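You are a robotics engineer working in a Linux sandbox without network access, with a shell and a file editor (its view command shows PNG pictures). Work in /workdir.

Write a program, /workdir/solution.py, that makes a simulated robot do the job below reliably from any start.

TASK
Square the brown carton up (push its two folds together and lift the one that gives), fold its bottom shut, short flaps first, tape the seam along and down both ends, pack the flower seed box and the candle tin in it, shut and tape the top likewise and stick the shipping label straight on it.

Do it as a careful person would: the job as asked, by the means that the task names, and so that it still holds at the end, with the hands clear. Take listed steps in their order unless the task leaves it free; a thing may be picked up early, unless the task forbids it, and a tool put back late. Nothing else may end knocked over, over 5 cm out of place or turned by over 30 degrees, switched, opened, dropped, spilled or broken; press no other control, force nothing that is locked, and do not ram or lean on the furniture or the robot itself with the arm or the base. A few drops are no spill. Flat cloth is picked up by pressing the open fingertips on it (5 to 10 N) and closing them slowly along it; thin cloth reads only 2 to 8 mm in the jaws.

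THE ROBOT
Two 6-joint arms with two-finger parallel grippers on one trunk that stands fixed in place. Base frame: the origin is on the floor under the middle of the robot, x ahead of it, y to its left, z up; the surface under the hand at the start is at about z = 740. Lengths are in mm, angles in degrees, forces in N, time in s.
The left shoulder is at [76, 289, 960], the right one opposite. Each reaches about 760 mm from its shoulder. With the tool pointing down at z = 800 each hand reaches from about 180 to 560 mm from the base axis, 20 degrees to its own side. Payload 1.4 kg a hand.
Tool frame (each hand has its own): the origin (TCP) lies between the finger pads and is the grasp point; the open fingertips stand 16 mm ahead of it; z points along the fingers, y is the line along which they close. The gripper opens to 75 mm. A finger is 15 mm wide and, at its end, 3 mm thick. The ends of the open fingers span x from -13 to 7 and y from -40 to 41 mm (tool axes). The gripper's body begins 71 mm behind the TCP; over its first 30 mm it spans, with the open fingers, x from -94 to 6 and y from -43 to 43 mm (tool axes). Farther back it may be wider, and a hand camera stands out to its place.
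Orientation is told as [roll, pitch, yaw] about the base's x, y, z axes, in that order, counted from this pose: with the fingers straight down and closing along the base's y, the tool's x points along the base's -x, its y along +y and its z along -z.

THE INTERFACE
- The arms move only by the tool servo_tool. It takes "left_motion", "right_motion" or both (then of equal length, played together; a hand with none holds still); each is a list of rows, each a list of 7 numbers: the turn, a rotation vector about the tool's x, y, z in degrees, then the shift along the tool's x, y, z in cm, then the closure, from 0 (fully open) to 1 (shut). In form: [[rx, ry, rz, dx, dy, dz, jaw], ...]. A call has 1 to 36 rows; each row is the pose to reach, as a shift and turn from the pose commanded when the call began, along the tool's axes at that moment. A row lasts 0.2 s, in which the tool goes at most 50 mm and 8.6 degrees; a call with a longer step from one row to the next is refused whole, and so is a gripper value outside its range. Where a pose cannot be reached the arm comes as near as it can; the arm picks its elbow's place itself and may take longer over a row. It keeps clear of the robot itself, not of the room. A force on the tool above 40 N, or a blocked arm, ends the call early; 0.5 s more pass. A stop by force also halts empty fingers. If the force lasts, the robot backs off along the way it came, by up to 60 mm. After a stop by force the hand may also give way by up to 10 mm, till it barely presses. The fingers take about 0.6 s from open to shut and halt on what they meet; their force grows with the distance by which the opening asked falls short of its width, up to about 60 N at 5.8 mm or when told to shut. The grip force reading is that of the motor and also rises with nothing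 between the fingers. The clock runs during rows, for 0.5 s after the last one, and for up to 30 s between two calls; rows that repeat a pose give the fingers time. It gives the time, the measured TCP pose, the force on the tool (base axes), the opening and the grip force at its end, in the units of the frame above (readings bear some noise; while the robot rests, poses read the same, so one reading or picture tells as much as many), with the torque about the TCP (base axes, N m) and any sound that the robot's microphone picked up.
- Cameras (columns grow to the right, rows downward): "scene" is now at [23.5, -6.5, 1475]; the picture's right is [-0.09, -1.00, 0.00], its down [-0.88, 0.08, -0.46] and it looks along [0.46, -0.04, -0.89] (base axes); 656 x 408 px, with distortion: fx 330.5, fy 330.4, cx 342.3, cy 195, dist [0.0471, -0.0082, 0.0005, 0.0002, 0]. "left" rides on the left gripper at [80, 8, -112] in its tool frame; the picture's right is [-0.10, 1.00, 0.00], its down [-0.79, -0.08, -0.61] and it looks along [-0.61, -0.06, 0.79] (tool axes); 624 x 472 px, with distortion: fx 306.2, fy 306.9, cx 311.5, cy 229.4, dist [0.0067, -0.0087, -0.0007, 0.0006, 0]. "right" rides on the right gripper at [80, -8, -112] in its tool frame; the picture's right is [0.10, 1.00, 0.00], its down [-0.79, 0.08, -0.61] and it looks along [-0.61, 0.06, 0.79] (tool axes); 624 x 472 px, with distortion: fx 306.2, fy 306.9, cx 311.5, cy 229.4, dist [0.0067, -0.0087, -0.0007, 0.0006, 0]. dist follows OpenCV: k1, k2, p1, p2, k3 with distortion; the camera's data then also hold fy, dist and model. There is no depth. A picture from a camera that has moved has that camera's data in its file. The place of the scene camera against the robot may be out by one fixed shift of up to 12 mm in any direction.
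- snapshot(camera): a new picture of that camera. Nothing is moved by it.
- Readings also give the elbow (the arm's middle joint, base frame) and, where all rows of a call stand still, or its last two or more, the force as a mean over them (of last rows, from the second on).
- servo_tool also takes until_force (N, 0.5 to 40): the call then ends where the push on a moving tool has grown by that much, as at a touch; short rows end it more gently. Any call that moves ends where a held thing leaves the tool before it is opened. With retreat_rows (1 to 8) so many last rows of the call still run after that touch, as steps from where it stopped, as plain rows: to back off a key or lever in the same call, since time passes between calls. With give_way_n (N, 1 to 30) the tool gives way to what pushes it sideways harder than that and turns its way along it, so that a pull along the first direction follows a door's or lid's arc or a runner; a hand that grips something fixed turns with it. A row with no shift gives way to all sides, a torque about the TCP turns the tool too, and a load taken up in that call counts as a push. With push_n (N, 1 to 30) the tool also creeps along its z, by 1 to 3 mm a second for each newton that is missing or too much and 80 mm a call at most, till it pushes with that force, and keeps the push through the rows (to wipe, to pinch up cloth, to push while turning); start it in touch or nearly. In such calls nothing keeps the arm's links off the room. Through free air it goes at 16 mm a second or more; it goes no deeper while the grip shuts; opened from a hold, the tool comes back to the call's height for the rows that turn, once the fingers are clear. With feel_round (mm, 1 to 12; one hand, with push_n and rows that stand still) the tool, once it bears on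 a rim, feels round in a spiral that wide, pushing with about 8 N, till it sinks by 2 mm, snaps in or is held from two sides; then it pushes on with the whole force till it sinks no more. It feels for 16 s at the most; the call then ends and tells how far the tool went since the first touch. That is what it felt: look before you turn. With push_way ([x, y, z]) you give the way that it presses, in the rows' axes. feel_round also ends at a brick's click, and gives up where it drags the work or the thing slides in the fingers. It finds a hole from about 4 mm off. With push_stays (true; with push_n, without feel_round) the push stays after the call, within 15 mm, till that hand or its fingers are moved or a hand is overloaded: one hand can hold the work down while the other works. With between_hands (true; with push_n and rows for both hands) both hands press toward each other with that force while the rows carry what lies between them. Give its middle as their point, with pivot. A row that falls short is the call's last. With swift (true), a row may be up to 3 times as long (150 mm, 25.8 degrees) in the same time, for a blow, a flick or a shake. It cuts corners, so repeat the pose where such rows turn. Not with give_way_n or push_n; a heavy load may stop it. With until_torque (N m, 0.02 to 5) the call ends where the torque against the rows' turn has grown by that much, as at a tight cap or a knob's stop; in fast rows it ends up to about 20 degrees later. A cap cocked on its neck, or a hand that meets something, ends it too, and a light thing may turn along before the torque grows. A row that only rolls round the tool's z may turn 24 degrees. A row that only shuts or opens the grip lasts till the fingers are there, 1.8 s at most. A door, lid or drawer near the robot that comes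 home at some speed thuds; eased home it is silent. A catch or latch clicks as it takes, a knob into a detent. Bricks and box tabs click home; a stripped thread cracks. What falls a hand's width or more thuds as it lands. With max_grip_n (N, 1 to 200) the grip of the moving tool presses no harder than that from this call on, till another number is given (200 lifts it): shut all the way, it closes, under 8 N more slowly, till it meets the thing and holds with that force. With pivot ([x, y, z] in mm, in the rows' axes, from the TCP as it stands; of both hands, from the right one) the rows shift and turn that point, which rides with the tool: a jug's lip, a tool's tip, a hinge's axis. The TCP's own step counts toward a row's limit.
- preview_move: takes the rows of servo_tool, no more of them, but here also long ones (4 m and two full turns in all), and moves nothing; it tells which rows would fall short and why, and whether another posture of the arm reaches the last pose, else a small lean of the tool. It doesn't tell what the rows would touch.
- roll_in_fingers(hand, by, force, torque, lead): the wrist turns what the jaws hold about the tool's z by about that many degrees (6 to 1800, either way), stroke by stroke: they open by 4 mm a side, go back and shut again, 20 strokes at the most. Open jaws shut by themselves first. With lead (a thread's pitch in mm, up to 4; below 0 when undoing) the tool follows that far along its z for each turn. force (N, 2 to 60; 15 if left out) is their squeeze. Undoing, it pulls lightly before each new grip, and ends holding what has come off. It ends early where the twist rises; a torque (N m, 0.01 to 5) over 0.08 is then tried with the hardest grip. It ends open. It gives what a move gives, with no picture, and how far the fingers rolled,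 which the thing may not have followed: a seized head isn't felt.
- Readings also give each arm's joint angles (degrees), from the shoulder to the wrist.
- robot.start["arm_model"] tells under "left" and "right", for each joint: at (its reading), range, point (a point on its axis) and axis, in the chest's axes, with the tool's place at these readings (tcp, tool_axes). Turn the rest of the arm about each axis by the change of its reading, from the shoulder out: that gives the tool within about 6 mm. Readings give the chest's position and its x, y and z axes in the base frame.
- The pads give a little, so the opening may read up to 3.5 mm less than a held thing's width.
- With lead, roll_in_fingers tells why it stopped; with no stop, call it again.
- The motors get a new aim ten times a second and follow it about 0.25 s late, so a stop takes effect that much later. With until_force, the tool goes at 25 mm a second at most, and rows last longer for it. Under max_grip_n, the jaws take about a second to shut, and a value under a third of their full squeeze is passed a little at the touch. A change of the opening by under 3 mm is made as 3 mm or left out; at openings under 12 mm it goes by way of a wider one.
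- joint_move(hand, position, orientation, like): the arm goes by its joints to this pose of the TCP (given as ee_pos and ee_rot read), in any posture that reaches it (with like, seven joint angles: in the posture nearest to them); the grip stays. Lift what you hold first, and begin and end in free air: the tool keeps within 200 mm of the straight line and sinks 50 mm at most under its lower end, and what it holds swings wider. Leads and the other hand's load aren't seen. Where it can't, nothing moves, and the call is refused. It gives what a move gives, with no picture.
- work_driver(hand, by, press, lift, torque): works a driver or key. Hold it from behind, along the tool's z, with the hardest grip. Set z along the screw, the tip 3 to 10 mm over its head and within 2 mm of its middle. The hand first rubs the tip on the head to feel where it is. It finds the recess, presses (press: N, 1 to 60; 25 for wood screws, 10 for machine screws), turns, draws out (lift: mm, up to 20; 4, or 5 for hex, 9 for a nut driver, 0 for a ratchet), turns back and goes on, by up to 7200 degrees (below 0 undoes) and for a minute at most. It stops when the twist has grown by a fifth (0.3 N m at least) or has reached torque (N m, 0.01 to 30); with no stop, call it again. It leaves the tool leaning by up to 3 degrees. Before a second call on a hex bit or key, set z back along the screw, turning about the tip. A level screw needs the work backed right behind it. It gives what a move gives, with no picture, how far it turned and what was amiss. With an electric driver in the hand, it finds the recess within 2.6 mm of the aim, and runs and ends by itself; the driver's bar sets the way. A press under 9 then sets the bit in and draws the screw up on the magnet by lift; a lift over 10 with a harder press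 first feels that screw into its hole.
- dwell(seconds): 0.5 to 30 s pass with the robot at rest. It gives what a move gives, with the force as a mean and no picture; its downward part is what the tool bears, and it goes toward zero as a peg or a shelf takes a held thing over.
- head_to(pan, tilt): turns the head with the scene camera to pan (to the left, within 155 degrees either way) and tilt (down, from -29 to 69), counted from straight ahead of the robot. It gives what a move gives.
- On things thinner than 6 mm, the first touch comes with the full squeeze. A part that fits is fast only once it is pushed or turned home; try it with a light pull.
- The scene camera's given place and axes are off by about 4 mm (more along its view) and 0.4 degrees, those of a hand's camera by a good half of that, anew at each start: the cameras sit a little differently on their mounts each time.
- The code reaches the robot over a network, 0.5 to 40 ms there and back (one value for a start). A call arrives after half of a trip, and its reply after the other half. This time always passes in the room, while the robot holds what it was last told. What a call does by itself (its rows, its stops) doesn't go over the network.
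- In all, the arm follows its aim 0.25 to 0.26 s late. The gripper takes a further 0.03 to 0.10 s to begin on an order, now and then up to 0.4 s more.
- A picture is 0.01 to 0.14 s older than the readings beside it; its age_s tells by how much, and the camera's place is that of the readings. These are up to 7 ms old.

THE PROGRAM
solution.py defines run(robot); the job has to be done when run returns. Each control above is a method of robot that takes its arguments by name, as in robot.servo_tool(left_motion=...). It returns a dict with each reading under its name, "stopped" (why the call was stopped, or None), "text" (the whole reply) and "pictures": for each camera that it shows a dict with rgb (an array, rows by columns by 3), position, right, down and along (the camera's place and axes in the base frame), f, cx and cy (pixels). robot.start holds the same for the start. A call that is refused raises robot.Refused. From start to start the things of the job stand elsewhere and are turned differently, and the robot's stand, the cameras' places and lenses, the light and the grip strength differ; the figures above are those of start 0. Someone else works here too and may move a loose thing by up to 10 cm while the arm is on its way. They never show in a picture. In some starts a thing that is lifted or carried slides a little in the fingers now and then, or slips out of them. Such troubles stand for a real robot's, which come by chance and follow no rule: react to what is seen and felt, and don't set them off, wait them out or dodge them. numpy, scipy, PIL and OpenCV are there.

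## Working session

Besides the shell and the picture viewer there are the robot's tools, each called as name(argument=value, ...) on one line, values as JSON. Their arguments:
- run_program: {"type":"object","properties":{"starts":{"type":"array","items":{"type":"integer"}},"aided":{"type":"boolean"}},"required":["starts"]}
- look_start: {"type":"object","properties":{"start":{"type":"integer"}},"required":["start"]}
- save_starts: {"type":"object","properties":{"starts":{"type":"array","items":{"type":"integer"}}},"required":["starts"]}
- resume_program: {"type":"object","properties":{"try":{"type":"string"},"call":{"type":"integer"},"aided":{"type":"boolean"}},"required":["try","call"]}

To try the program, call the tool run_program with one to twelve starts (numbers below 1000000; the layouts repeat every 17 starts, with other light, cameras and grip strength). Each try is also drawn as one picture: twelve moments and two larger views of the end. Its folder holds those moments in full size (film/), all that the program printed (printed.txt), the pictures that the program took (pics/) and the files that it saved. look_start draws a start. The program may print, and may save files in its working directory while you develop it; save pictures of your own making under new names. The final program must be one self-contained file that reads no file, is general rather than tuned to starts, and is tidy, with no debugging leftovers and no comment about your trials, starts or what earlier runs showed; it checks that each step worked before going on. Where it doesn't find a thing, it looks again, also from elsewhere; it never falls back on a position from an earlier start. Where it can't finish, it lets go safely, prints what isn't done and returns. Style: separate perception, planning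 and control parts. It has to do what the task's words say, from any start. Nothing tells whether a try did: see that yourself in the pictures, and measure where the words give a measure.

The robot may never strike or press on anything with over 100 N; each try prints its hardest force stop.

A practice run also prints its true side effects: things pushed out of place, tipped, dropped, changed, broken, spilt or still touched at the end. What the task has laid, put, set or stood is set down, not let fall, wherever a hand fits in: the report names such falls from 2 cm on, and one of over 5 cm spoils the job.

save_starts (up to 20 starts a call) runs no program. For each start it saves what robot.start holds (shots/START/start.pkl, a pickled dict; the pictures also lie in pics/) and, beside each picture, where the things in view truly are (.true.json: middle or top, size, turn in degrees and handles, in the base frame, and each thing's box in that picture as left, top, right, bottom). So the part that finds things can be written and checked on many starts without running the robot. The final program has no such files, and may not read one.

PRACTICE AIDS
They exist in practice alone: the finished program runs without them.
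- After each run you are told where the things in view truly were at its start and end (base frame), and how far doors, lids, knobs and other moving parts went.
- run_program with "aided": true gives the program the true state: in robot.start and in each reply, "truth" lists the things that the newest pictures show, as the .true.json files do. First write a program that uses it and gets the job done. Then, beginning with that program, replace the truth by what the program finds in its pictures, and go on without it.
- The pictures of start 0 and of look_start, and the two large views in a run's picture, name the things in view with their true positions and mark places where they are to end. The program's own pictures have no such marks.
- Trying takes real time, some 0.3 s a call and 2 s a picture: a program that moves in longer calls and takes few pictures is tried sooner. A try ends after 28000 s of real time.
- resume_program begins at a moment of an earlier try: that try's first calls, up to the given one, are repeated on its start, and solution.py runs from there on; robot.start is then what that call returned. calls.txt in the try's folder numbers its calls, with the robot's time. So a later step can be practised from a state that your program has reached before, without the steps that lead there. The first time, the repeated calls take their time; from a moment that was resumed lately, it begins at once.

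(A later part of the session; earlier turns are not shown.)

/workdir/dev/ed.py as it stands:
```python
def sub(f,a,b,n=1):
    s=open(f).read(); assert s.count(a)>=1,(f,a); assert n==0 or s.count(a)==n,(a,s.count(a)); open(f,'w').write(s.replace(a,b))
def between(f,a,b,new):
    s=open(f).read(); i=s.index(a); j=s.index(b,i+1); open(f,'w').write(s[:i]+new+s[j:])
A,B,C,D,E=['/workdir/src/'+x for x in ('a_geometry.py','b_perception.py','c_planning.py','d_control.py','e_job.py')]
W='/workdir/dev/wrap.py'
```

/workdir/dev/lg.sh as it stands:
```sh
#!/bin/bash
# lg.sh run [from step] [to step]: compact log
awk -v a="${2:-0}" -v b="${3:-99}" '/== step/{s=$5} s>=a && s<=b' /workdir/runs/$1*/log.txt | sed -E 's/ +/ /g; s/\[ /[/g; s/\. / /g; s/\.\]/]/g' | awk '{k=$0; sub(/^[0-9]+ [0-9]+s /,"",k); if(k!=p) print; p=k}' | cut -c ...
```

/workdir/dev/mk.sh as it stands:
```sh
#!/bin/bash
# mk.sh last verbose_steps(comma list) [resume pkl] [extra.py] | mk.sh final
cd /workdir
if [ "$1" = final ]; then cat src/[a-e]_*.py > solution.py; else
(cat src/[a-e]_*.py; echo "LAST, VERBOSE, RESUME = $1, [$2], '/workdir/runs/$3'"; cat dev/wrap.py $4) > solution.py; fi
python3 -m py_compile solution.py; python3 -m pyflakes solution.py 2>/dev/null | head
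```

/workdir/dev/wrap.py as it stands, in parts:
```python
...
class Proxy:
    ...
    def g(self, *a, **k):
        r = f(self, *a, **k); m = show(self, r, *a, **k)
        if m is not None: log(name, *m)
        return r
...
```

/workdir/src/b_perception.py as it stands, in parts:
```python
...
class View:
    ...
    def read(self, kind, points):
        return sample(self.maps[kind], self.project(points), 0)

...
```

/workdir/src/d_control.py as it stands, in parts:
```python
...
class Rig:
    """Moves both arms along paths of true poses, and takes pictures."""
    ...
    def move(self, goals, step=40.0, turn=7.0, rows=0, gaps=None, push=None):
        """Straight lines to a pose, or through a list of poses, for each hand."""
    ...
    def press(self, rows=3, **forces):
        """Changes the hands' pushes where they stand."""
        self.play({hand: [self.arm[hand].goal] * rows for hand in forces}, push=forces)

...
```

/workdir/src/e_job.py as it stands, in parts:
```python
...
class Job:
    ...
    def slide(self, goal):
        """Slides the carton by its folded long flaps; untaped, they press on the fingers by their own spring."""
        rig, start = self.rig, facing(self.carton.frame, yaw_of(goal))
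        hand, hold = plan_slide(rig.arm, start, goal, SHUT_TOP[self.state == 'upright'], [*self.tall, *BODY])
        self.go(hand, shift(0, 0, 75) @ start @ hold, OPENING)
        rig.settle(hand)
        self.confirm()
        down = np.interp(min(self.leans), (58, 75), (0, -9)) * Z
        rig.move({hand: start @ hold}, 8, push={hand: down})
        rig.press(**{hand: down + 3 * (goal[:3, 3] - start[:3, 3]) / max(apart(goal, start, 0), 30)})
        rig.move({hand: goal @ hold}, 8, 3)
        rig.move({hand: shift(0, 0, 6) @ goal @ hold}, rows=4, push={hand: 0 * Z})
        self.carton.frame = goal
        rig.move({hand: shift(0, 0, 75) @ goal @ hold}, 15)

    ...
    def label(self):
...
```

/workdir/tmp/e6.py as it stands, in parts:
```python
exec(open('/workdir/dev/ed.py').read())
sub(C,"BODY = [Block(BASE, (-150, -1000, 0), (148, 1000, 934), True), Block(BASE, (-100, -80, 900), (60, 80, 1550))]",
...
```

View /workdir/runs/101_start73/film.png

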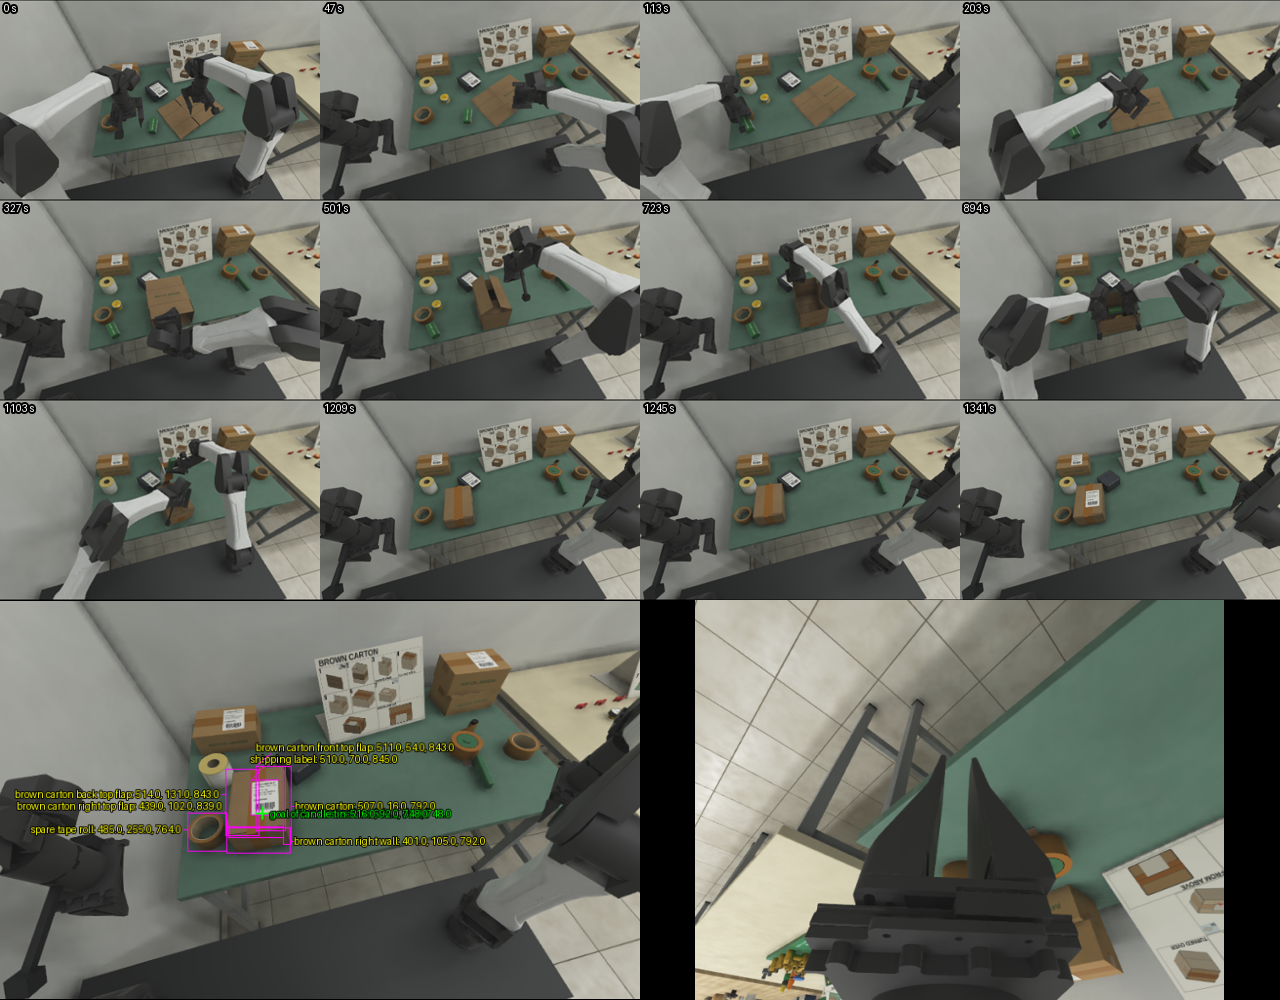

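```bash
cd /workdir && cat > tmp/x.py <<'E'
_play = Rig.play
def play(g, *a, **k):
    _play(g, *a, **k); g.robot.snapshot(camera='scene')
Rig.play = play
def fixup(j):
    j.steps = lambda: [('x', lambda: (j.label(), True)[1])] * 17
class Pick:
    def __init__(s, f): pass
    def dump(s, x): pass
E
dev/mk.sh 17 "16" 098_start73/state16.pkl tmp/x.py
```

```text
(no output)
```

resume_program(try="098_start73", call=1235, aided=true)

```text
start 73: the program ran to its end; ended at 1206 s after 29 calls; force stops 0; side effects: none; picture: runs/102_start73/film.png
truly, at the start (base frame, mm): brown carton middle [475.0, -182.0, 742.0], turned -65.0 degrees; flower seed box middle [421.0, 6.0, 760.0], turned 166.0 degrees; brown carton inside top [435.0, -201.0, 818.0], turned -65.0 degrees; candle tin middle [580.0, 129.0, 761.0], turned 157.0 degrees; shipping label middle [657.0, -62.0, 815.0], turned -60.0 degrees; brown carton left bottom flap middle [383.0, -186.0, 748.0], turned to 0.0 degrees (shut 90.0, open 0.0); brown carton front bottom flap middle [395.0, -220.0, 742.0], turned to 0.0 degrees (shut 90.0, open 0.0); brown carton left wall middle [460.0, -150.0, 748.0], turned to 2.0 degrees (shut 90.0, open 0.0); brown carton back bottom flap middle [459.0, -355.0, 751.0], turned to 0.0 degrees (shut 90.0, open 0.0); brown carton back wall middle [539.0, -317.0, 751.0], turned to 178.0 degrees (shut 90.0, open 0.0); brown carton left top flap middle [537.0, -114.0, 748.0], turned to 0.0 degrees (shut 90.0, open 0.0); brown carton front top flap middle [555.0, -144.0, 742.0], turned to 0.0 degrees (shut 90.0, open 0.0); spare tape roll middle [485.0, 255.0, 764.0], turned -90.0 degrees; brown carton back top flap middle [620.0, -279.0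, 751.0], turned to 0.0 degrees (shut 90.0, open 0.0); label feeder middle [679.0, -49.0, 777.0], turned -60.0 degrees
truly, at the end (base frame, mm): brown carton middle [475.0, -37.0, 792.0], turned 174.0 degrees; brown carton inside top [483.0, 40.0, 748.0], turned 174.0 degrees; shipping label middle [657.0, -62.0, 815.0], turned -60.0 degrees; brown carton front top flap middle [479.0, 1.0, 843.0], turned to 90.3 degrees (shut 90.0, open 0.0); brown carton back top flap middle [481.0, 79.0, 843.0], turned to 90.3 degrees (shut 90.0, open 0.0); brown carton right top flap middle [407.0, 49.0, 839.0], turned to 90.0 degrees (shut 90.0, open 0.0); brown carton right wall middle [368.0, 52.0, 792.0], turned to 87.4 degrees (shut 90.0, open 0.0); brown carton back wall middle [485.0, 117.0, 792.0], turned to 92.6 degrees (shut 90.0, open 0.0); brown carton back bottom flap middle [481.0, 79.0, 742.0], turned to 90.0 degrees (shut 90.0, open 0.0); brown carton left wall middle [591.0, 28.0, 792.0], turned to 87.4 degrees (shut 90.0, open 0.0); spare tape roll middle [485.0, 255.0, 764.0], turned -90.0 degrees; label feeder middle [679.0, -49.0, 777.0], turned -60.0 degrees; spare printer roll middle [705.0, 225.0, 780.0], turned -90.0 degrees
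truly, parts that move: brown carton left bottom flap turns from 90 (shut) to 0 (open) degrees: 0 at the start, 0 to 0 on the way, 0 at the end; brown carton front bottom flap turns from 90 (shut) to 0 (open) degrees: 0 at the start, 0 to 0 on the way, 0 at the end; brown carton left wall turns from 90 (shut) to 0 (open) degrees: 2 at the start, 2 to 87.4 on the way, 87.4 at the end; brown carton back bottom flap turns from 90 (shut) to 0 (open) degrees: 0 at the start, 0 to 90 on the way, 90 at the end; brown carton back wall turns from 90 (shut) to 0 (open) degrees: 178 at the start, 92.6 to 178 on the way, 92.6 at the end; brown carton left top flap turns from 90 (shut) to 0 (open) degrees: 0 at the start, 0 to 0 on the way, 0 at the end; brown carton front top flap turns from 90 (shut) to 0 (open) degrees: 0 at the start, 0 to 90.3 on the way, 90.3 at the end; brown carton back top flap turns from 90 (shut) to 0 (open) degrees: 0 at the start, 0 to 90.3 on the way, 90.3 at the end
[16:1235] end [1264, 1205.8]
```

```bash
cd /workdir && grep -v held_up runs/102_start73/log.txt | cut -c1-160
```

```text
1235 1185s == step 16 x
1236 1185s    pic FT=90 RT=90 w=87 c[468, -244, 792] y-175 t90
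1236 1185s find carton [ 456.7 -168.4    4.6] [94. 88. 78. 86.] q0.95
1236 1185s find shipping label [653.7 -62.3  30.1] [] q0.91 true [657. -62. -60.]
1238 1191s play R 460,-167,921 lag -3,-1,3 F -1,-1,0 |
1239 1191s    pic BB=90 BT=90 FT=90 RT=90 w=87
1241 1192s play R 457,-167,923 lag 0,-1,2 F 1,0,0 |
1242 1192s    pic BB=90 BT=90 FT=90 RT=90 w=87
1244 1192s play R 457,-169,924 lag 1,1,0 F 0,0,0 |
1245 1192s    pic BB=90 BT=90 FT=90 RT=90 w=87
1247 1193s play R 457,-168,924 lag 1,0,0 F 0,-1,0 |
1248 1193s    pic BB=90 BT=90 FT=90 RT=90 w=87
1249 1193s    pic BB=90 BT=90 FT=90 RT=90 w=87
1249 1193s   refit q0.94 d1
1251 1196s play R 432,-176,848 lag 25,8,1 F -6,-3,18 |
1252 1196s    pic BB=90 BT=90 FT=90 RT=90 w=87
1254 1197s play R 443,-168,849 lag 14,0,0 F -4,-3,14 |
1255 1197s    pic BB=90 BT=90 FT=90 RT=90 w=87
1257 1203s play R 458,44,851 lag 0,-2,-2 F 0,-4,9 |
1258 1203s    pic BB=90 BT=90 FT=90 RT=90 w=87 c[475, -37, 792] y174 t90
1260 1204s play R 460,42,856 lag -3,0,-1 F 0,1,-1 |
1261 1204s    pic BB=90 BT=90 FT=90 RT=90 w=87 c[475, -37, 792] y174 t90
1263 1206s play R 460,43,927 lag -2,-2,-3 F 0,-1,0 |
1264 1206s    pic BB=90 BT=90 FT=90 RT=90 w=87 c[475, -37, 792] y174 t90
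1264 1206s !! end [1264, 1205.8]
```

```bash
cd /workdir && cat > tmp/e.py <<'E'
exec(open('/workdir/dev/ed.py').read())
sub(E,'''        rig.move({hand: start @ hold}, 8, push={hand: down})
''','''        rig.move({hand: start @ hold}, 8)
        rig.press(**{hand: down})
''')
E
python3 tmp/e.py; dev/mk.sh 17 ""
```

```text
(no output)
```

run_program(starts=[82,84,88,90,91,95,98,92])

```text
start 82: the program ran to its end; ended at 1316 s after 1400 calls; force stops 0; side effects: none; picture: runs/103_start82/film.png
truly, at the start (base frame, mm): flower seed box middle [502.0, 65.0, 760.0], turned -51.0 degrees; brown carton inside top [506.0, -318.0, 818.0], turned -115.0 degrees; candle tin middle [425.0, -84.0, 761.0], turned -43.0 degrees; shipping label middle [657.0, 19.0, 815.0], turned -95.0 degrees; brown carton front bottom flap middle [466.0, -300.0, 742.0], turned to 0.0 degrees (shut 90.0, open 0.0); brown carton back bottom flap middle [404.0, -436.0, 751.0], turned to 0.0 degrees (shut 90.0, open 0.0); brown carton left bottom flap middle [484.0, -270.0, 748.0], turned to 0.0 degrees (shut 90.0, open 0.0); spare tape roll middle [485.0, 255.0, 764.0], turned -90.0 degrees; brown carton back wall middle [484.0, -473.0, 751.0], turned to 178.0 degrees (shut 90.0, open 0.0); brown carton left wall middle [561.0, -305.0, 748.0], turned to 2.0 degrees (shut 90.0, open 0.0)
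truly, at the end (base frame, mm): brown carton middle [455.0, -187.0, 792.0], turned -166.0 degrees; candle tin middle [415.0, -96.0, 766.0], turned 146.0 degrees; shipping label middle [441.0, -135.0, 845.0], turned -75.0 degrees; spare tape roll middle [485.0, 255.0, 764.0], turned -90.0 degrees; brown carton back wall middle [412.0, -39.0, 792.0], turned to 92.6 degrees (shut 90.0, open 0.0)
truly, parts that move: brown carton front bottom flap turns from 90 (shut) to 0 (open) degrees: 0 at the start, -0.3 to 90.3 on the way, 90 at the end; brown carton back bottom flap turns from 90 (shut) to 0 (open) degrees: 0 at the start, -12.3 to 90.3 on the way, 90 at the end; brown carton left bottom flap turns from 90 (shut) to 0 (open) degrees: 0 at the start, 0 to 143.2 on the way, 89.7 at the end; brown carton back wall turns from 90 (shut) to 0 (open) degrees: 178 at the start, 45 to 178 on the way, 92.6 at the end; brown carton left wall turns from 90 (shut) to 0 (open) degrees: 2 at the start, 2 to 135 on the way, 87.4 at the end; brown carton back top flap turns from 90 (shut) to 0 (open) degrees: 0 at the start, -0.9 to 90.3 on the way, 90.2 at the end; brown carton left top flap turns from 90 (shut) to 0 (open) degrees: 0 at the start, 0 to 147.5 on the way, 90 at the end; brown carton front top flap turns from 90 (shut) to 0 (open) degrees: 0 at the start, -0.6 to 90.4 on the way, 90.3 at the end
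[0:0] [1:6] [2:55] [3:55] trouble: stopped in row 25 (left hand): the arm was blocked
[4:105] [5:148] [6:192] [7:238] [8:289] [9:315] [10:485] [11:684] [12:752] [13:798] [14:846] [15:1120] [16:1293] end [1400, 1315.7]

start 84: the program ran to its end; ended at 1246 s after 1273 calls; force stops 0; side effects: none; picture: runs/103_start84/film.png
truly, at the start (base frame, mm): brown carton middle [395.0, -209.0, 742.0], turned -89.0 degrees; flower seed box middle [259.0, -55.0, 760.0], turned -117.0 degrees; brown carton inside top [351.0, -210.0, 818.0], turned -89.0 degrees; candle tin middle [320.0, 46.0, 761.0], turned 178.0 degrees; shipping label middle [542.0, 20.0, 815.0], turned -58.0 degrees; brown carton back bottom flap middle [309.0, -360.0, 751.0], turned to 0.0 degrees (shut 90.0, open 0.0); brown carton back wall middle [397.0, -359.0, 751.0], turned to 178.0 degrees (shut 90.0, open 0.0); brown carton front bottom flap middle [306.0, -211.0, 742.0], turned to 0.0 degrees (shut 90.0, open 0.0); brown carton left bottom flap middle [310.0, -175.0, 748.0], turned to 0.0 degrees (shut 90.0, open 0.0); brown carton left wall middle [395.0, -174.0, 748.0], turned to 2.0 degrees (shut 90.0, open 0.0); brown carton back top flap middle [486.0, -358.0, 751.0], turned to 0.0 degrees (shut 90.0, open 0.0); brown carton front top flap middle [484.0, -208.0, 742.0], turned to 0.0 degrees (shut 90.0, open 0.0); brown carton left top flap middle [480.0, -173.0, 748.0], turned to 0.0 degrees (shut 90.0, open 0.0); spare tape roll middle [335.0, 255.0, 764.0], turned -90.0 degrees; leaflet middle [642.0, -290.0, 873.0], turned -96.0 degrees; label feeder middle [564.0, 34.0, 777.0], turned -58.0 degrees
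truly, at the end (base frame, mm): brown carton middle [436.0, -237.0, 792.0], turned -165.0 degrees; candle tin middle [398.0, -149.0, 766.0], turned -153.0 degrees; shipping label middle [422.0, -191.0, 845.0], turned -74.0 degrees; spare tape roll middle [335.0, 255.0, 764.0], turned -90.0 degrees; green tape gun middle [442.0, -630.0, 769.0], turned -5.0 degrees; brown carton right wall middle [305.0, -193.0, 792.0], turned to 87.4 degrees (shut 90.0, open 0.0); brown carton right top flap middle [342.0, -182.0, 839.0], turned to 90.5 degrees (shut 90.0, open 0.0); spare printer roll middle [555.0, 225.0, 780.0], turned -90.0 degrees; brown carton front top flap middle [426.0, -200.0, 843.0], turned to 90.4 degrees (shut 90.0, open 0.0)
truly, parts that move: brown carton back bottom flap turns from 90 (shut) to 0 (open) degrees: 0 at the start, -13.7 to 90.3 on the way, 90.2 at the end; brown carton back wall turns from 90 (shut) to 0 (open) degrees: 178 at the start, 45 to 178 on the way, 92.6 at the end; brown carton front bottom flap turns from 90 (shut) to 0 (open) degrees: 0 at the start, -0.4 to 90.3 on the way, 90 at the end; brown carton left bottom flap turns from 90 (shut) to 0 (open) degrees: 0 at the start, 0 to 146.3 on the way, 89.7 at the end; brown carton left wall turns from 90 (shut) to 0 (open) degrees: 2 at the start, 2 to 135 on the way, 87.4 at the end; brown carton back top flap turns from 90 (shut) to 0 (open) degrees: 0 at the start, -4.4 to 90.3 on the way, 90.3 at the end; brown carton front top flap turns from 90 (shut) to 0 (open) degrees: 0 at the start, -2 to 90.4 on the way, 90.4 at the end; brown carton left top flap turns from 90 (shut) to 0 (open) degrees: 0 at the start, 0 to 155.7 on the way, 94.3 at the end
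[0:0] [1:6] [2:51] [3:51] trouble: stopped in row 4 (left hand): the held thing left the tool
[4:124] [5:165] [6:191] [7:237] [8:290] [9:316] [10:482] [11:654] [12:720] [13:764] [14:808] [15:972] [16:1134] end [1273, 1245.8]

start 88: the program ran to its end; ended at 1313 s after 1362 calls; force stops 0; side effects: none; picture: runs/103_start88/film.png
truly, at the start (base frame, mm): flower seed box middle [350.0, -44.0, 760.0], turned -15.0 degrees; brown carton inside top [427.0, -239.0, 818.0], turned -85.0 degrees; candle tin middle [468.0, 21.0, 761.0], turned -20.0 degrees; shipping label middle [577.0, -19.0, 815.0], turned -89.0 degrees; spare tape roll middle [385.0, 305.0, 764.0], turned -90.0 degrees; brown carton left bottom flap middle [383.0, -208.0, 748.0], turned to 0.0 degrees (shut 90.0, open 0.0); brown carton front bottom flap middle [383.0, -243.0, 742.0], turned to 0.0 degrees (shut 90.0, open 0.0); brown carton left wall middle [468.0, -200.0, 748.0], turned to 2.0 degrees (shut 90.0, open 0.0); brown carton back bottom flap middle [396.0, -392.0, 751.0], turned to 0.0 degrees (shut 90.0, open 0.0); brown carton back wall middle [485.0, -384.0, 751.0], turned to 178.0 degrees (shut 90.0, open 0.0); brown carton left top flap middle [553.0, -192.0, 748.0], turned to 0.0 degrees (shut 90.0, open 0.0); brown carton front top flap middle [560.0, -227.0, 742.0], turned to 0.0 degrees (shut 90.0, open 0.0); spare printer roll middle [605.0, 275.0, 780.0], turned -90.0 degrees; brown carton back top flap middle [573.0, -376.0, 751.0], turned to 0.0 degrees (shut 90.0, open 0.0); label feeder middle [603.0, -19.0, 777.0], turned -89.0 degrees
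truly, at the end (base frame, mm): brown carton middle [464.0, -256.0, 792.0], turned -178.0 degrees; shipping label middle [460.0, -148.0, 845.0], turned -87.0 degrees; spare tape roll middle [385.0, 305.0, 764.0], turned -90.0 degrees; green tape gun middle [495.0, -633.0, 769.0], turned 4.0 degrees; brown carton right top flap middle [384.0, -180.0, 839.0], turned to 90.0 degrees (shut 90.0, open 0.0); brown carton right wall middle [346.0, -183.0, 792.0], turned to 87.4 degrees (shut 90.0, open 0.0); brown carton front top flap middle [463.0, -217.0, 843.0], turned to 90.2 degrees (shut 90.0, open 0.0); spare tape roll middle [465.0, -805.0, 764.0], turned -90.0 degrees
truly, parts that move: brown carton left bottom flap turns from 90 (shut) to 0 (open) degrees: 0 at the start, 0 to 145 on the way, 89.7 at the end; brown carton front bottom flap turns from 90 (shut) to 0 (open) degrees: 0 at the start, -0.8 to 90.3 on the way, 90 at the end; brown carton left wall turns from 90 (shut) to 0 (open) degrees: 2 at the start, 2 to 135 on the way, 87.4 at the end; brown carton back bottom flap turns from 90 (shut) to 0 (open) degrees: 0 at the start, -13.5 to 90.3 on the way, 90 at the end; brown carton back wall turns from 90 (shut) to 0 (open) degrees: 178 at the start, 45 to 178 on the way, 92.6 at the end; brown carton left top flap turns from 90 (shut) to 0 (open) degrees: 0 at the start, 0 to 148.2 on the way, 90 at the end; brown carton front top flap turns from 90 (shut) to 0 (open) degrees: 0 at the start, -1.8 to 90.3 on the way, 90.2 at the end; brown carton back top flap turns from 90 (shut) to 0 (open) degrees: 0 at the start, -8.3 to 90.3 on the way, 90.3 at the end
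[0:0] [1:6] [2:53] [3:53] [4:96] [5:134] [6:160] [7:208] [8:259] [9:279] [10:465] [11:632] [12:700] trouble: stopped in row 6 (left hand): the held thing left the tool
[13:784] [14:825] [15:1091] [16:1259] end [1362, 1312.9]

start 90: the program ran to its end; ended at 1329 s after 1294 calls; force stops 0; side effects: none; picture: runs/103_start90/film.png
truly, at the start (base frame, mm): brown carton middle [475.0, -182.0, 742.0], turned -65.0 degrees; flower seed box middle [421.0, 6.0, 760.0], turned 166.0 degrees; brown carton inside top [435.0, -201.0, 818.0], turned -65.0 degrees; candle tin middle [580.0, 129.0, 761.0], turned 157.0 degrees; shipping label middle [657.0, -62.0, 815.0], turned -60.0 degrees; brown carton left bottom flap middle [383.0, -186.0, 748.0], turned to 0.0 degrees (shut 90.0, open 0.0); brown carton front bottom flap middle [395.0, -220.0, 742.0], turned to 0.0 degrees (shut 90.0, open 0.0); brown carton left wall middle [460.0, -150.0, 748.0], turned to 2.0 degrees (shut 90.0, open 0.0); spare tape roll middle [485.0, 255.0, 764.0], turned -90.0 degrees; brown carton back bottom flap middle [459.0, -355.0, 751.0], turned to 0.0 degrees (shut 90.0, open 0.0); brown carton left top flap middle [537.0, -114.0, 748.0], turned to 0.0 degrees (shut 90.0, open 0.0); brown carton front top flap middle [555.0, -144.0, 742.0], turned to 0.0 degrees (shut 90.0, open 0.0); brown carton back wall middle [539.0, -317.0, 751.0], turned to 178.0 degrees (shut 90.0, open 0.0); brown carton back top flap middle [620.0, -279.0, 751.0], turned to 0.0 degrees (shut 90.0, open 0.0)
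truly, at the end (base frame, mm): brown carton middle [458.0, -26.0, 792.0], turned -175.0 degrees; brown carton inside top [451.0, 51.0, 748.0], turned -175.0 degrees; candle tin middle [435.0, 71.0, 766.0], turned -124.0 degrees; shipping label middle [453.0, 25.0, 845.0], turned -84.0 degrees; brown carton right top flap middle [375.0, 45.0, 839.0], turned to 90.0 degrees (shut 90.0, open 0.0); brown carton back top flap middle [443.0, 89.0, 843.0], turned to 90.3 degrees (shut 90.0, open 0.0); brown carton back wall middle [440.0, 127.0, 792.0], turned to 91.7 degrees (shut 90.0, open 0.0); brown carton right wall middle [337.0, 41.0, 792.0], turned to 88.3 degrees (shut 90.0, open 0.0); spare tape roll middle [485.0, 255.0, 764.0], turned -90.0 degrees; brown carton front top flap middle [454.0, 12.0, 843.0], turned to 90.3 degrees (shut 90.0, open 0.0)
truly, parts that move: brown carton left bottom flap turns from 90 (shut) to 0 (open) degrees: 0 at the start, 0 to 143.8 on the way, 89.7 at the end; brown carton front bottom flap turns from 90 (shut) to 0 (open) degrees: 0 at the start, -0.5 to 90.3 on the way, 90 at the end; brown carton left wall turns from 90 (shut) to 0 (open) degrees: 2 at the start, 2 to 135 on the way, 88.3 at the end; brown carton back bottom flap turns from 90 (shut) to 0 (open) degrees: 0 at the start, -11.2 to 90.3 on the way, 90.2 at the end; brown carton left top flap turns from 90 (shut) to 0 (open) degrees: 0 at the start, 0 to 150.7 on the way, 91.5 at the end; brown carton front top flap turns from 90 (shut) to 0 (open) degrees: 0 at the start, -2.6 to 90.4 on the way, 90.3 at the end; brown carton back wall turns from 90 (shut) to 0 (open) degrees: 178 at the start, 45 to 178 on the way, 91.7 at the end; brown carton back top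 flap turns from 90 (shut) to 0 (open) degrees: 0 at the start, -0.7 to 90.3 on the way, 90.3 at the end
[0:0] [1:6] [2:52] [3:52] [4:87] [5:126] [6:148] [7:193] [8:244] [9:264] [10:442] [11:648] [12:714] [13:762] [14:809] [15:967] [16:1132] trouble: the fingers have missed the label
end [1294, 1329.2]

start 91: the program ran to its end; ended at 1167 s after 1184 calls; force stops 0; side effects: none; picture: runs/103_start91/film.png
truly, at the start (base frame, mm): brown carton middle [407.0, -192.0, 742.0], turned -107.0 degrees; flower seed box middle [256.0, -60.0, 760.0], turned -85.0 degrees; brown carton inside top [365.0, -178.0, 818.0], turned -107.0 degrees; candle tin middle [313.0, 134.0, 761.0], turned 113.0 degrees; shipping label middle [433.0, 127.0, 815.0], turned -54.0 degrees; label feeder middle [454.0, 143.0, 777.0], turned -54.0 degrees; brown carton left bottom flap middle [337.0, -133.0, 748.0], turned to 0.0 degrees (shut 90.0, open 0.0); brown carton front bottom flap middle [322.0, -165.0, 742.0], turned to 0.0 degrees (shut 90.0, open 0.0); brown carton left wall middle [418.0, -158.0, 748.0], turned to 2.0 degrees (shut 90.0, open 0.0); spare tape roll middle [385.0, 305.0, 764.0], turned -90.0 degrees; brown carton back bottom flap middle [278.0, -308.0, 751.0], turned to 0.0 degrees (shut 90.0, open 0.0); brown carton back wall middle [363.0, -335.0, 751.0], turned to 178.0 degrees (shut 90.0, open 0.0); brown carton left top flap middle [499.0, -183.0, 748.0], turned to 0.0 degrees (shut 90.0, open 0.0); brown carton front top flap middle [492.0, -218.0, 742.0], turned to 0.0 degrees (shut 90.0, open 0.0); brown carton back top flap middle [448.0, -361.0, 751.0], turned to 0.0 degrees (shut 90.0, open 0.0); spare printer roll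 middle [605.0, 275.0, 780.0], turned -90.0 degrees
truly, at the end (base frame, mm): brown carton middle [450.0, -189.0, 792.0], turned -167.0 degrees; shipping label middle [424.0, -88.0, 845.0], turned -78.0 degrees; spare tape roll middle [385.0, 305.0, 764.0], turned -90.0 degrees; label feeder middle [454.0, 143.0, 777.0], turned -54.0 degrees; green tape gun middle [504.0, -526.0, 769.0], turned 11.0 degrees; brown carton right wall middle [320.0, -139.0, 792.0], turned to 87.4 degrees (shut 90.0, open 0.0); brown carton back wall middle [410.0, -40.0, 792.0], turned to 92.6 degrees (shut 90.0, open 0.0); brown carton right top flap middle [357.0, -129.0, 839.0], turned to 90.0 degrees (shut 90.0, open 0.0); spare printer roll middle [605.0, 275.0, 780.0], turned -90.0 degrees
truly, parts that move: brown carton left bottom flap turns from 90 (shut) to 0 (open) degrees: 0 at the start, 0 to 141.8 on the way, 89.7 at the end; brown carton front bottom flap turns from 90 (shut) to 0 (open) degrees: 0 at the start, -1.6 to 90.3 on the way, 90 at the end; brown carton left wall turns from 90 (shut) to 0 (open) degrees: 2 at the start, 2 to 135 on the way, 87.4 at the end; brown carton back bottom flap turns from 90 (shut) to 0 (open) degrees: 0 at the start, -12.4 to 90.3 on the way, 90 at the end; brown carton back wall turns from 90 (shut) to 0 (open) degrees: 178 at the start, 45 to 178 on the way, 92.6 at the end; brown carton left top flap turns from 90 (shut) to 0 (open) degrees: 0 at the start, 0 to 150 on the way, 91 at the end; brown carton front top flap turns from 90 (shut) to 0 (open) degrees: 0 at the start, -2.9 to 90.3 on the way, 90.3 at the end; brown carton back top flap turns from 90 (shut) to 0 (open) degrees: 0 at the start, -0.7 to 90.3 on the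 way, 90.3 at the end
[0:0] [1:6] [2:51] [3:51] [4:86] [5:86] [6:112] [7:159] [8:210] [9:236] [10:416] [11:585] [12:651] [13:701] [14:749] [15:905] [16:1073] end [1184, 1167.5]

start 95: the program ran to its end; ended at 1258 s after 1320 calls; force stops 0; side effects: none; picture: runs/103_start95/film.png
truly, at the start (base frame, mm): flower seed box middle [255.0, 47.0, 760.0], turned 131.0 degrees; brown carton inside top [291.0, -179.0, 818.0], turned -99.0 degrees; candle tin middle [417.0, 144.0, 761.0], turned 163.0 degrees; shipping label middle [525.0, 116.0, 815.0], turned -76.0 degrees; brown carton left wall middle [341.0, -152.0, 748.0], turned to 2.0 degrees (shut 90.0, open 0.0); spare tape roll middle [335.0, 355.0, 764.0], turned -90.0 degrees; brown carton left top flap middle [425.0, -165.0, 748.0], turned to 0.0 degrees (shut 90.0, open 0.0); brown carton front top flap middle [423.0, -201.0, 742.0], turned to 0.0 degrees (shut 90.0, open 0.0); brown carton left bottom flap middle [257.0, -138.0, 748.0], turned to 0.0 degrees (shut 90.0, open 0.0); brown carton front bottom flap middle [248.0, -172.0, 742.0], turned to 0.0 degrees (shut 90.0, open 0.0); brown carton back wall middle [312.0, -334.0, 751.0], turned to 178.0 degrees (shut 90.0, open 0.0); brown carton back top flap middle [399.0, -349.0, 751.0], turned to 0.0 degrees (shut 90.0, open 0.0); brown carton back bottom flap middle [224.0, -320.0, 751.0], turned to 0.0 degrees (shut 90.0, open 0.0); spare printer roll middle [555.0, 325.0, 780.0], turned -90.0 degrees; label feeder middle [550.0, 122.0, 777.0], turned -76.0 degrees; leaflet middle [761.0, -158.0, 873.0], turned -88.0 degrees
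truly, at the end (base frame, mm): brown carton middle [457.0, -187.0, 792.0], turned -167.0 degrees; shipping label middle [429.0, -83.0, 845.0], turned -77.0 degrees; spare tape roll middle [335.0, 355.0, 764.0], turned -90.0 degrees; green tape gun middle [447.0, -562.0, 769.0], turned 15.0 degrees; spare tape roll middle [415.0, -755.0, 764.0], turned -90.0 degrees; spare printer roll middle [555.0, 325.0, 780.0], turned -90.0 degrees; label feeder middle [550.0, 122.0, 777.0], turned -76.0 degrees; brown carton back wall middle [415.0, -39.0, 792.0], turned to 92.6 degrees (shut 90.0, open 0.0); brown carton right wall middle [327.0, -139.0, 792.0], turned to 87.4 degrees (shut 90.0, open 0.0); brown carton right top flap middle [364.0, -128.0, 839.0], turned to 90.0 degrees (shut 90.0, open 0.0)
truly, parts that move: brown carton left wall turns from 90 (shut) to 0 (open) degrees: 2 at the start, 2 to 135 on the way, 87.4 at the end; brown carton left top flap turns from 90 (shut) to 0 (open) degrees: 0 at the start, 0 to 149.3 on the way, 90.6 at the end; brown carton front top flap turns from 90 (shut) to 0 (open) degrees: 0 at the start, -0.8 to 90.4 on the way, 90.3 at the end; brown carton left bottom flap turns from 90 (shut) to 0 (open) degrees: 0 at the start, 0 to 146.6 on the way, 89.7 at the end; brown carton front bottom flap turns from 90 (shut) to 0 (open) degrees: 0 at the start, -3.3 to 90.3 on the way, 90 at the end; brown carton back wall turns from 90 (shut) to 0 (open) degrees: 178 at the start, 45 to 178 on the way, 92.6 at the end; brown carton back top flap turns from 90 (shut) to 0 (open) degrees: 0 at the start, -5.9 to 90.3 on the way, 90.3 at the end; brown carton back bottom flap turns from 90 (shut) to 0 (open) degrees: 0 at the start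, -12.7 to 90.3 on the way, 90 at the end
[0:0] [1:6] [2:51] [3:51] [4:94] [5:129] [6:151] [7:196] [8:249] [9:271] [10:455] [11:627] [12:689] [13:729] [14:771] [15:1043] [16:1205] end [1320, 1257.5]

start 98: the program ran to its end; ended at 1214 s after 1201 calls; force stops 0; side effects: none; picture: runs/103_start98/film.png
truly, at the start (base frame, mm): brown carton middle [389.0, -217.0, 742.0], turned -100.0 degrees; flower seed box middle [335.0, -7.0, 760.0], turned 78.0 degrees; brown carton inside top [345.0, -209.0, 818.0], turned -100.0 degrees; candle tin middle [301.0, 100.0, 761.0], turned -118.0 degrees; shipping label middle [536.0, 24.0, 815.0], turned -104.0 degrees; brown carton back bottom flap middle [275.0, -348.0, 751.0], turned to 0.0 degrees (shut 90.0, open 0.0); brown carton front bottom flap middle [301.0, -201.0, 742.0], turned to 0.0 degrees (shut 90.0, open 0.0); brown carton left bottom flap middle [312.0, -167.0, 748.0], turned to 0.0 degrees (shut 90.0, open 0.0); brown carton back wall middle [362.0, -364.0, 751.0], turned to 178.0 degrees (shut 90.0, open 0.0); brown carton left wall middle [395.0, -182.0, 748.0], turned to 2.0 degrees (shut 90.0, open 0.0); brown carton back top flap middle [450.0, -380.0, 751.0], turned to 0.0 degrees (shut 90.0, open 0.0); brown carton front top flap middle [476.0, -232.0, 742.0], turned to 0.0 degrees (shut 90.0, open 0.0); brown carton left top flap middle [479.0, -197.0, 748.0], turned to 0.0 degrees (shut 90.0, open 0.0); spare tape roll middle [385.0, 255.0, 764.0], turned -90.0 degrees; label feeder middle [561.0, 18.0, 777.0], turned -104.0 degrees; leaflet middle [674.0, -318.0, 873.0], turned -101.0 degrees
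truly, at the end (base frame, mm): shipping label middle [448.0, -121.0, 845.0], turned -86.0 degrees; spare tape roll middle [385.0, 255.0, 764.0], turned -90.0 degrees; green tape gun middle [486.0, -667.0, 769.0], turned -12.0 degrees; brown carton right top flap middle [372.0, -151.0, 839.0], turned to 90.0 degrees (shut 90.0, open 0.0); brown carton right wall middle [334.0, -155.0, 792.0], turned to 87.4 degrees (shut 90.0, open 0.0); brown carton front top flap middle [452.0, -185.0, 843.0], turned to 90.2 degrees (shut 90.0, open 0.0)
truly, parts that move: brown carton back bottom flap turns from 90 (shut) to 0 (open) degrees: 0 at the start, -12.6 to 90.3 on the way, 90 at the end; brown carton front bottom flap turns from 90 (shut) to 0 (open) degrees: 0 at the start, -0.7 to 90.3 on the way, 90 at the end; brown carton left bottom flap turns from 90 (shut) to 0 (open) degrees: 0 at the start, 0 to 150.8 on the way, 89.7 at the end; brown carton back wall turns from 90 (shut) to 0 (open) degrees: 178 at the start, 45 to 178 on the way, 92.6 at the end; brown carton left wall turns from 90 (shut) to 0 (open) degrees: 2 at the start, 2 to 135 on the way, 87.4 at the end; brown carton back top flap turns from 90 (shut) to 0 (open) degrees: 0 at the start, -9 to 90.3 on the way, 90.3 at the end; brown carton front top flap turns from 90 (shut) to 0 (open) degrees: 0 at the start, -2.9 to 90.3 on the way, 90.2 at the end; brown carton left top flap turns from 90 (shut) to 0 (open) degrees: 0 at the start, 0 to 149.2 on the way, 90.6 at the end
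[0:0] [1:6] [2:56] [3:56] [4:93] [5:128] [6:154] [7:199] [8:252] [9:274] [10:446] [11:610] [12:680] [13:728] [14:774] [15:924] [16:1094] end [1201, 1213.6]

start 92: the program ran to its end; ended at 1199 s after 1174 calls; force stops 0; side effects: none; picture: runs/103_start92/film.png
truly, at the start (base frame, mm): brown carton middle [439.0, -166.0, 742.0], turned -104.0 degrees; flower seed box middle [393.0, 54.0, 760.0], turned -5.0 degrees; brown carton inside top [396.0, -155.0, 818.0], turned -104.0 degrees; candle tin middle [365.0, 162.0, 761.0], turned 73.0 degrees; shipping label middle [621.0, 59.0, 815.0], turned -82.0 degrees; brown carton left bottom flap middle [365.0, -111.0, 748.0], turned to 0.0 degrees (shut 90.0, open 0.0); brown carton front bottom flap middle [353.0, -144.0, 742.0], turned to 0.0 degrees (shut 90.0, open 0.0); brown carton left wall middle [448.0, -132.0, 748.0], turned to 2.0 degrees (shut 90.0, open 0.0); brown carton back bottom flap middle [315.0, -289.0, 751.0], turned to 0.0 degrees (shut 90.0, open 0.0); brown carton back wall middle [402.0, -311.0, 751.0], turned to 178.0 degrees (shut 90.0, open 0.0); spare tape roll middle [435.0, 305.0, 764.0], turned -90.0 degrees; brown carton left top flap middle [530.0, -153.0, 748.0], turned to 0.0 degrees (shut 90.0, open 0.0); brown carton front top flap middle [525.0, -188.0, 742.0], turned to 0.0 degrees (shut 90.0, open 0.0); brown carton back top flap middle [488.0, -333.0, 751.0], turned to 0.0 degrees (shut 90.0, open 0.0); label feeder middle [646.0, 63.0, 777.0], turned -82.0 degrees; spare printer roll middle [655.0, 275.0, 780.0], turned -90.0 degrees
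truly, at the end (base frame, mm): brown carton middle [465.0, -183.0, 792.0], turned -166.0 degrees; candle tin middle [427.0, -88.0, 765.0], turned -83.0 degrees; shipping label middle [451.0, -133.0, 845.0], turned -75.0 degrees; spare tape roll middle [435.0, 305.0, 764.0], turned -90.0 degrees; green tape gun middle [534.0, -657.0, 769.0], turned -6.0 degrees; brown carton back wall middle [420.0, -36.0, 792.0], turned to 92.6 degrees (shut 90.0, open 0.0)
truly, parts that move: brown carton left bottom flap turns from 90 (shut) to 0 (open) degrees: 0 at the start, 0 to 149.2 on the way, 89.7 at the end; brown carton front bottom flap turns from 90 (shut) to 0 (open) degrees: 0 at the start, -0.4 to 90.3 on the way, 90 at the end; brown carton left wall turns from 90 (shut) to 0 (open) degrees: 2 at the start, 2 to 135 on the way, 87.4 at the end; brown carton back bottom flap turns from 90 (shut) to 0 (open) degrees: 0 at the start, -11.4 to 90.3 on the way, 90.2 at the end; brown carton back wall turns from 90 (shut) to 0 (open) degrees: 178 at the start, 45 to 178 on the way, 92.6 at the end; brown carton left top flap turns from 90 (shut) to 0 (open) degrees: 0 at the start, 0 to 149.2 on the way, 90.6 at the end; brown carton front top flap turns from 90 (shut) to 0 (open) degrees: 0 at the start, -2.6 to 90.4 on the way, 90.3 at the end; brown carton back top flap turns from 90 (shut) to 0 (open) degrees: 0 at the start, -1.1 to 90.3 on the way, 90.2 at the end
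[0:0] [1:6] [2:53] [3:53] [4:88] [5:88] [6:114] [7:160] [8:213] [9:235] [10:395] [11:566] [12:632] [13:678] [14:718] [15:896] [16:1056] end [1174, 1198.8]
```

```bash
cd /workdir && ls runs | tail -12 && cat dev/mk.sh && cat dev/rl.sh && wc -l src/*.py
```

```text
099_start71
100_start71
101_start73
102_start73
103_start82
103_start84
103_start88
103_start90
103_start91
103_start92
103_start95
103_start98
#!/bin/bash
# mk.sh last verbose_steps(comma list) [resume pkl] [extra.py] | mk.sh final
cd /workdir
if [ "$1" = final ]; then cat src/[a-e]_*.py > solution.py; else
(cat src/[a-e]_*.py; echo "LAST, VERBOSE, RESUME = $1, [$2], '/workdir/runs/$3'"; cat dev/wrap.py $4) > solution.py; fi
python3 -m py_compile solution.py; python3 -m pyflakes solution.py 2>/dev/null | head
#!/bin/bash
/workdir/dev/lg.sh $1 $2 $2 | grep -E ' roll |!!' | awk '{$1="";$2="";$3=""; print}' | sed -E 's/^ +//; s/ \[/[/; s/-0([] ])/0\1/g' | tr '\n' ';' | cut -c1-${3:-2600}; echo
   251 src/a_geometry.py
   583 src/b_perception.py
   583 src/c_planning.py
   254 src/d_control.py
   942 src/e_job.py
  2613 total
```

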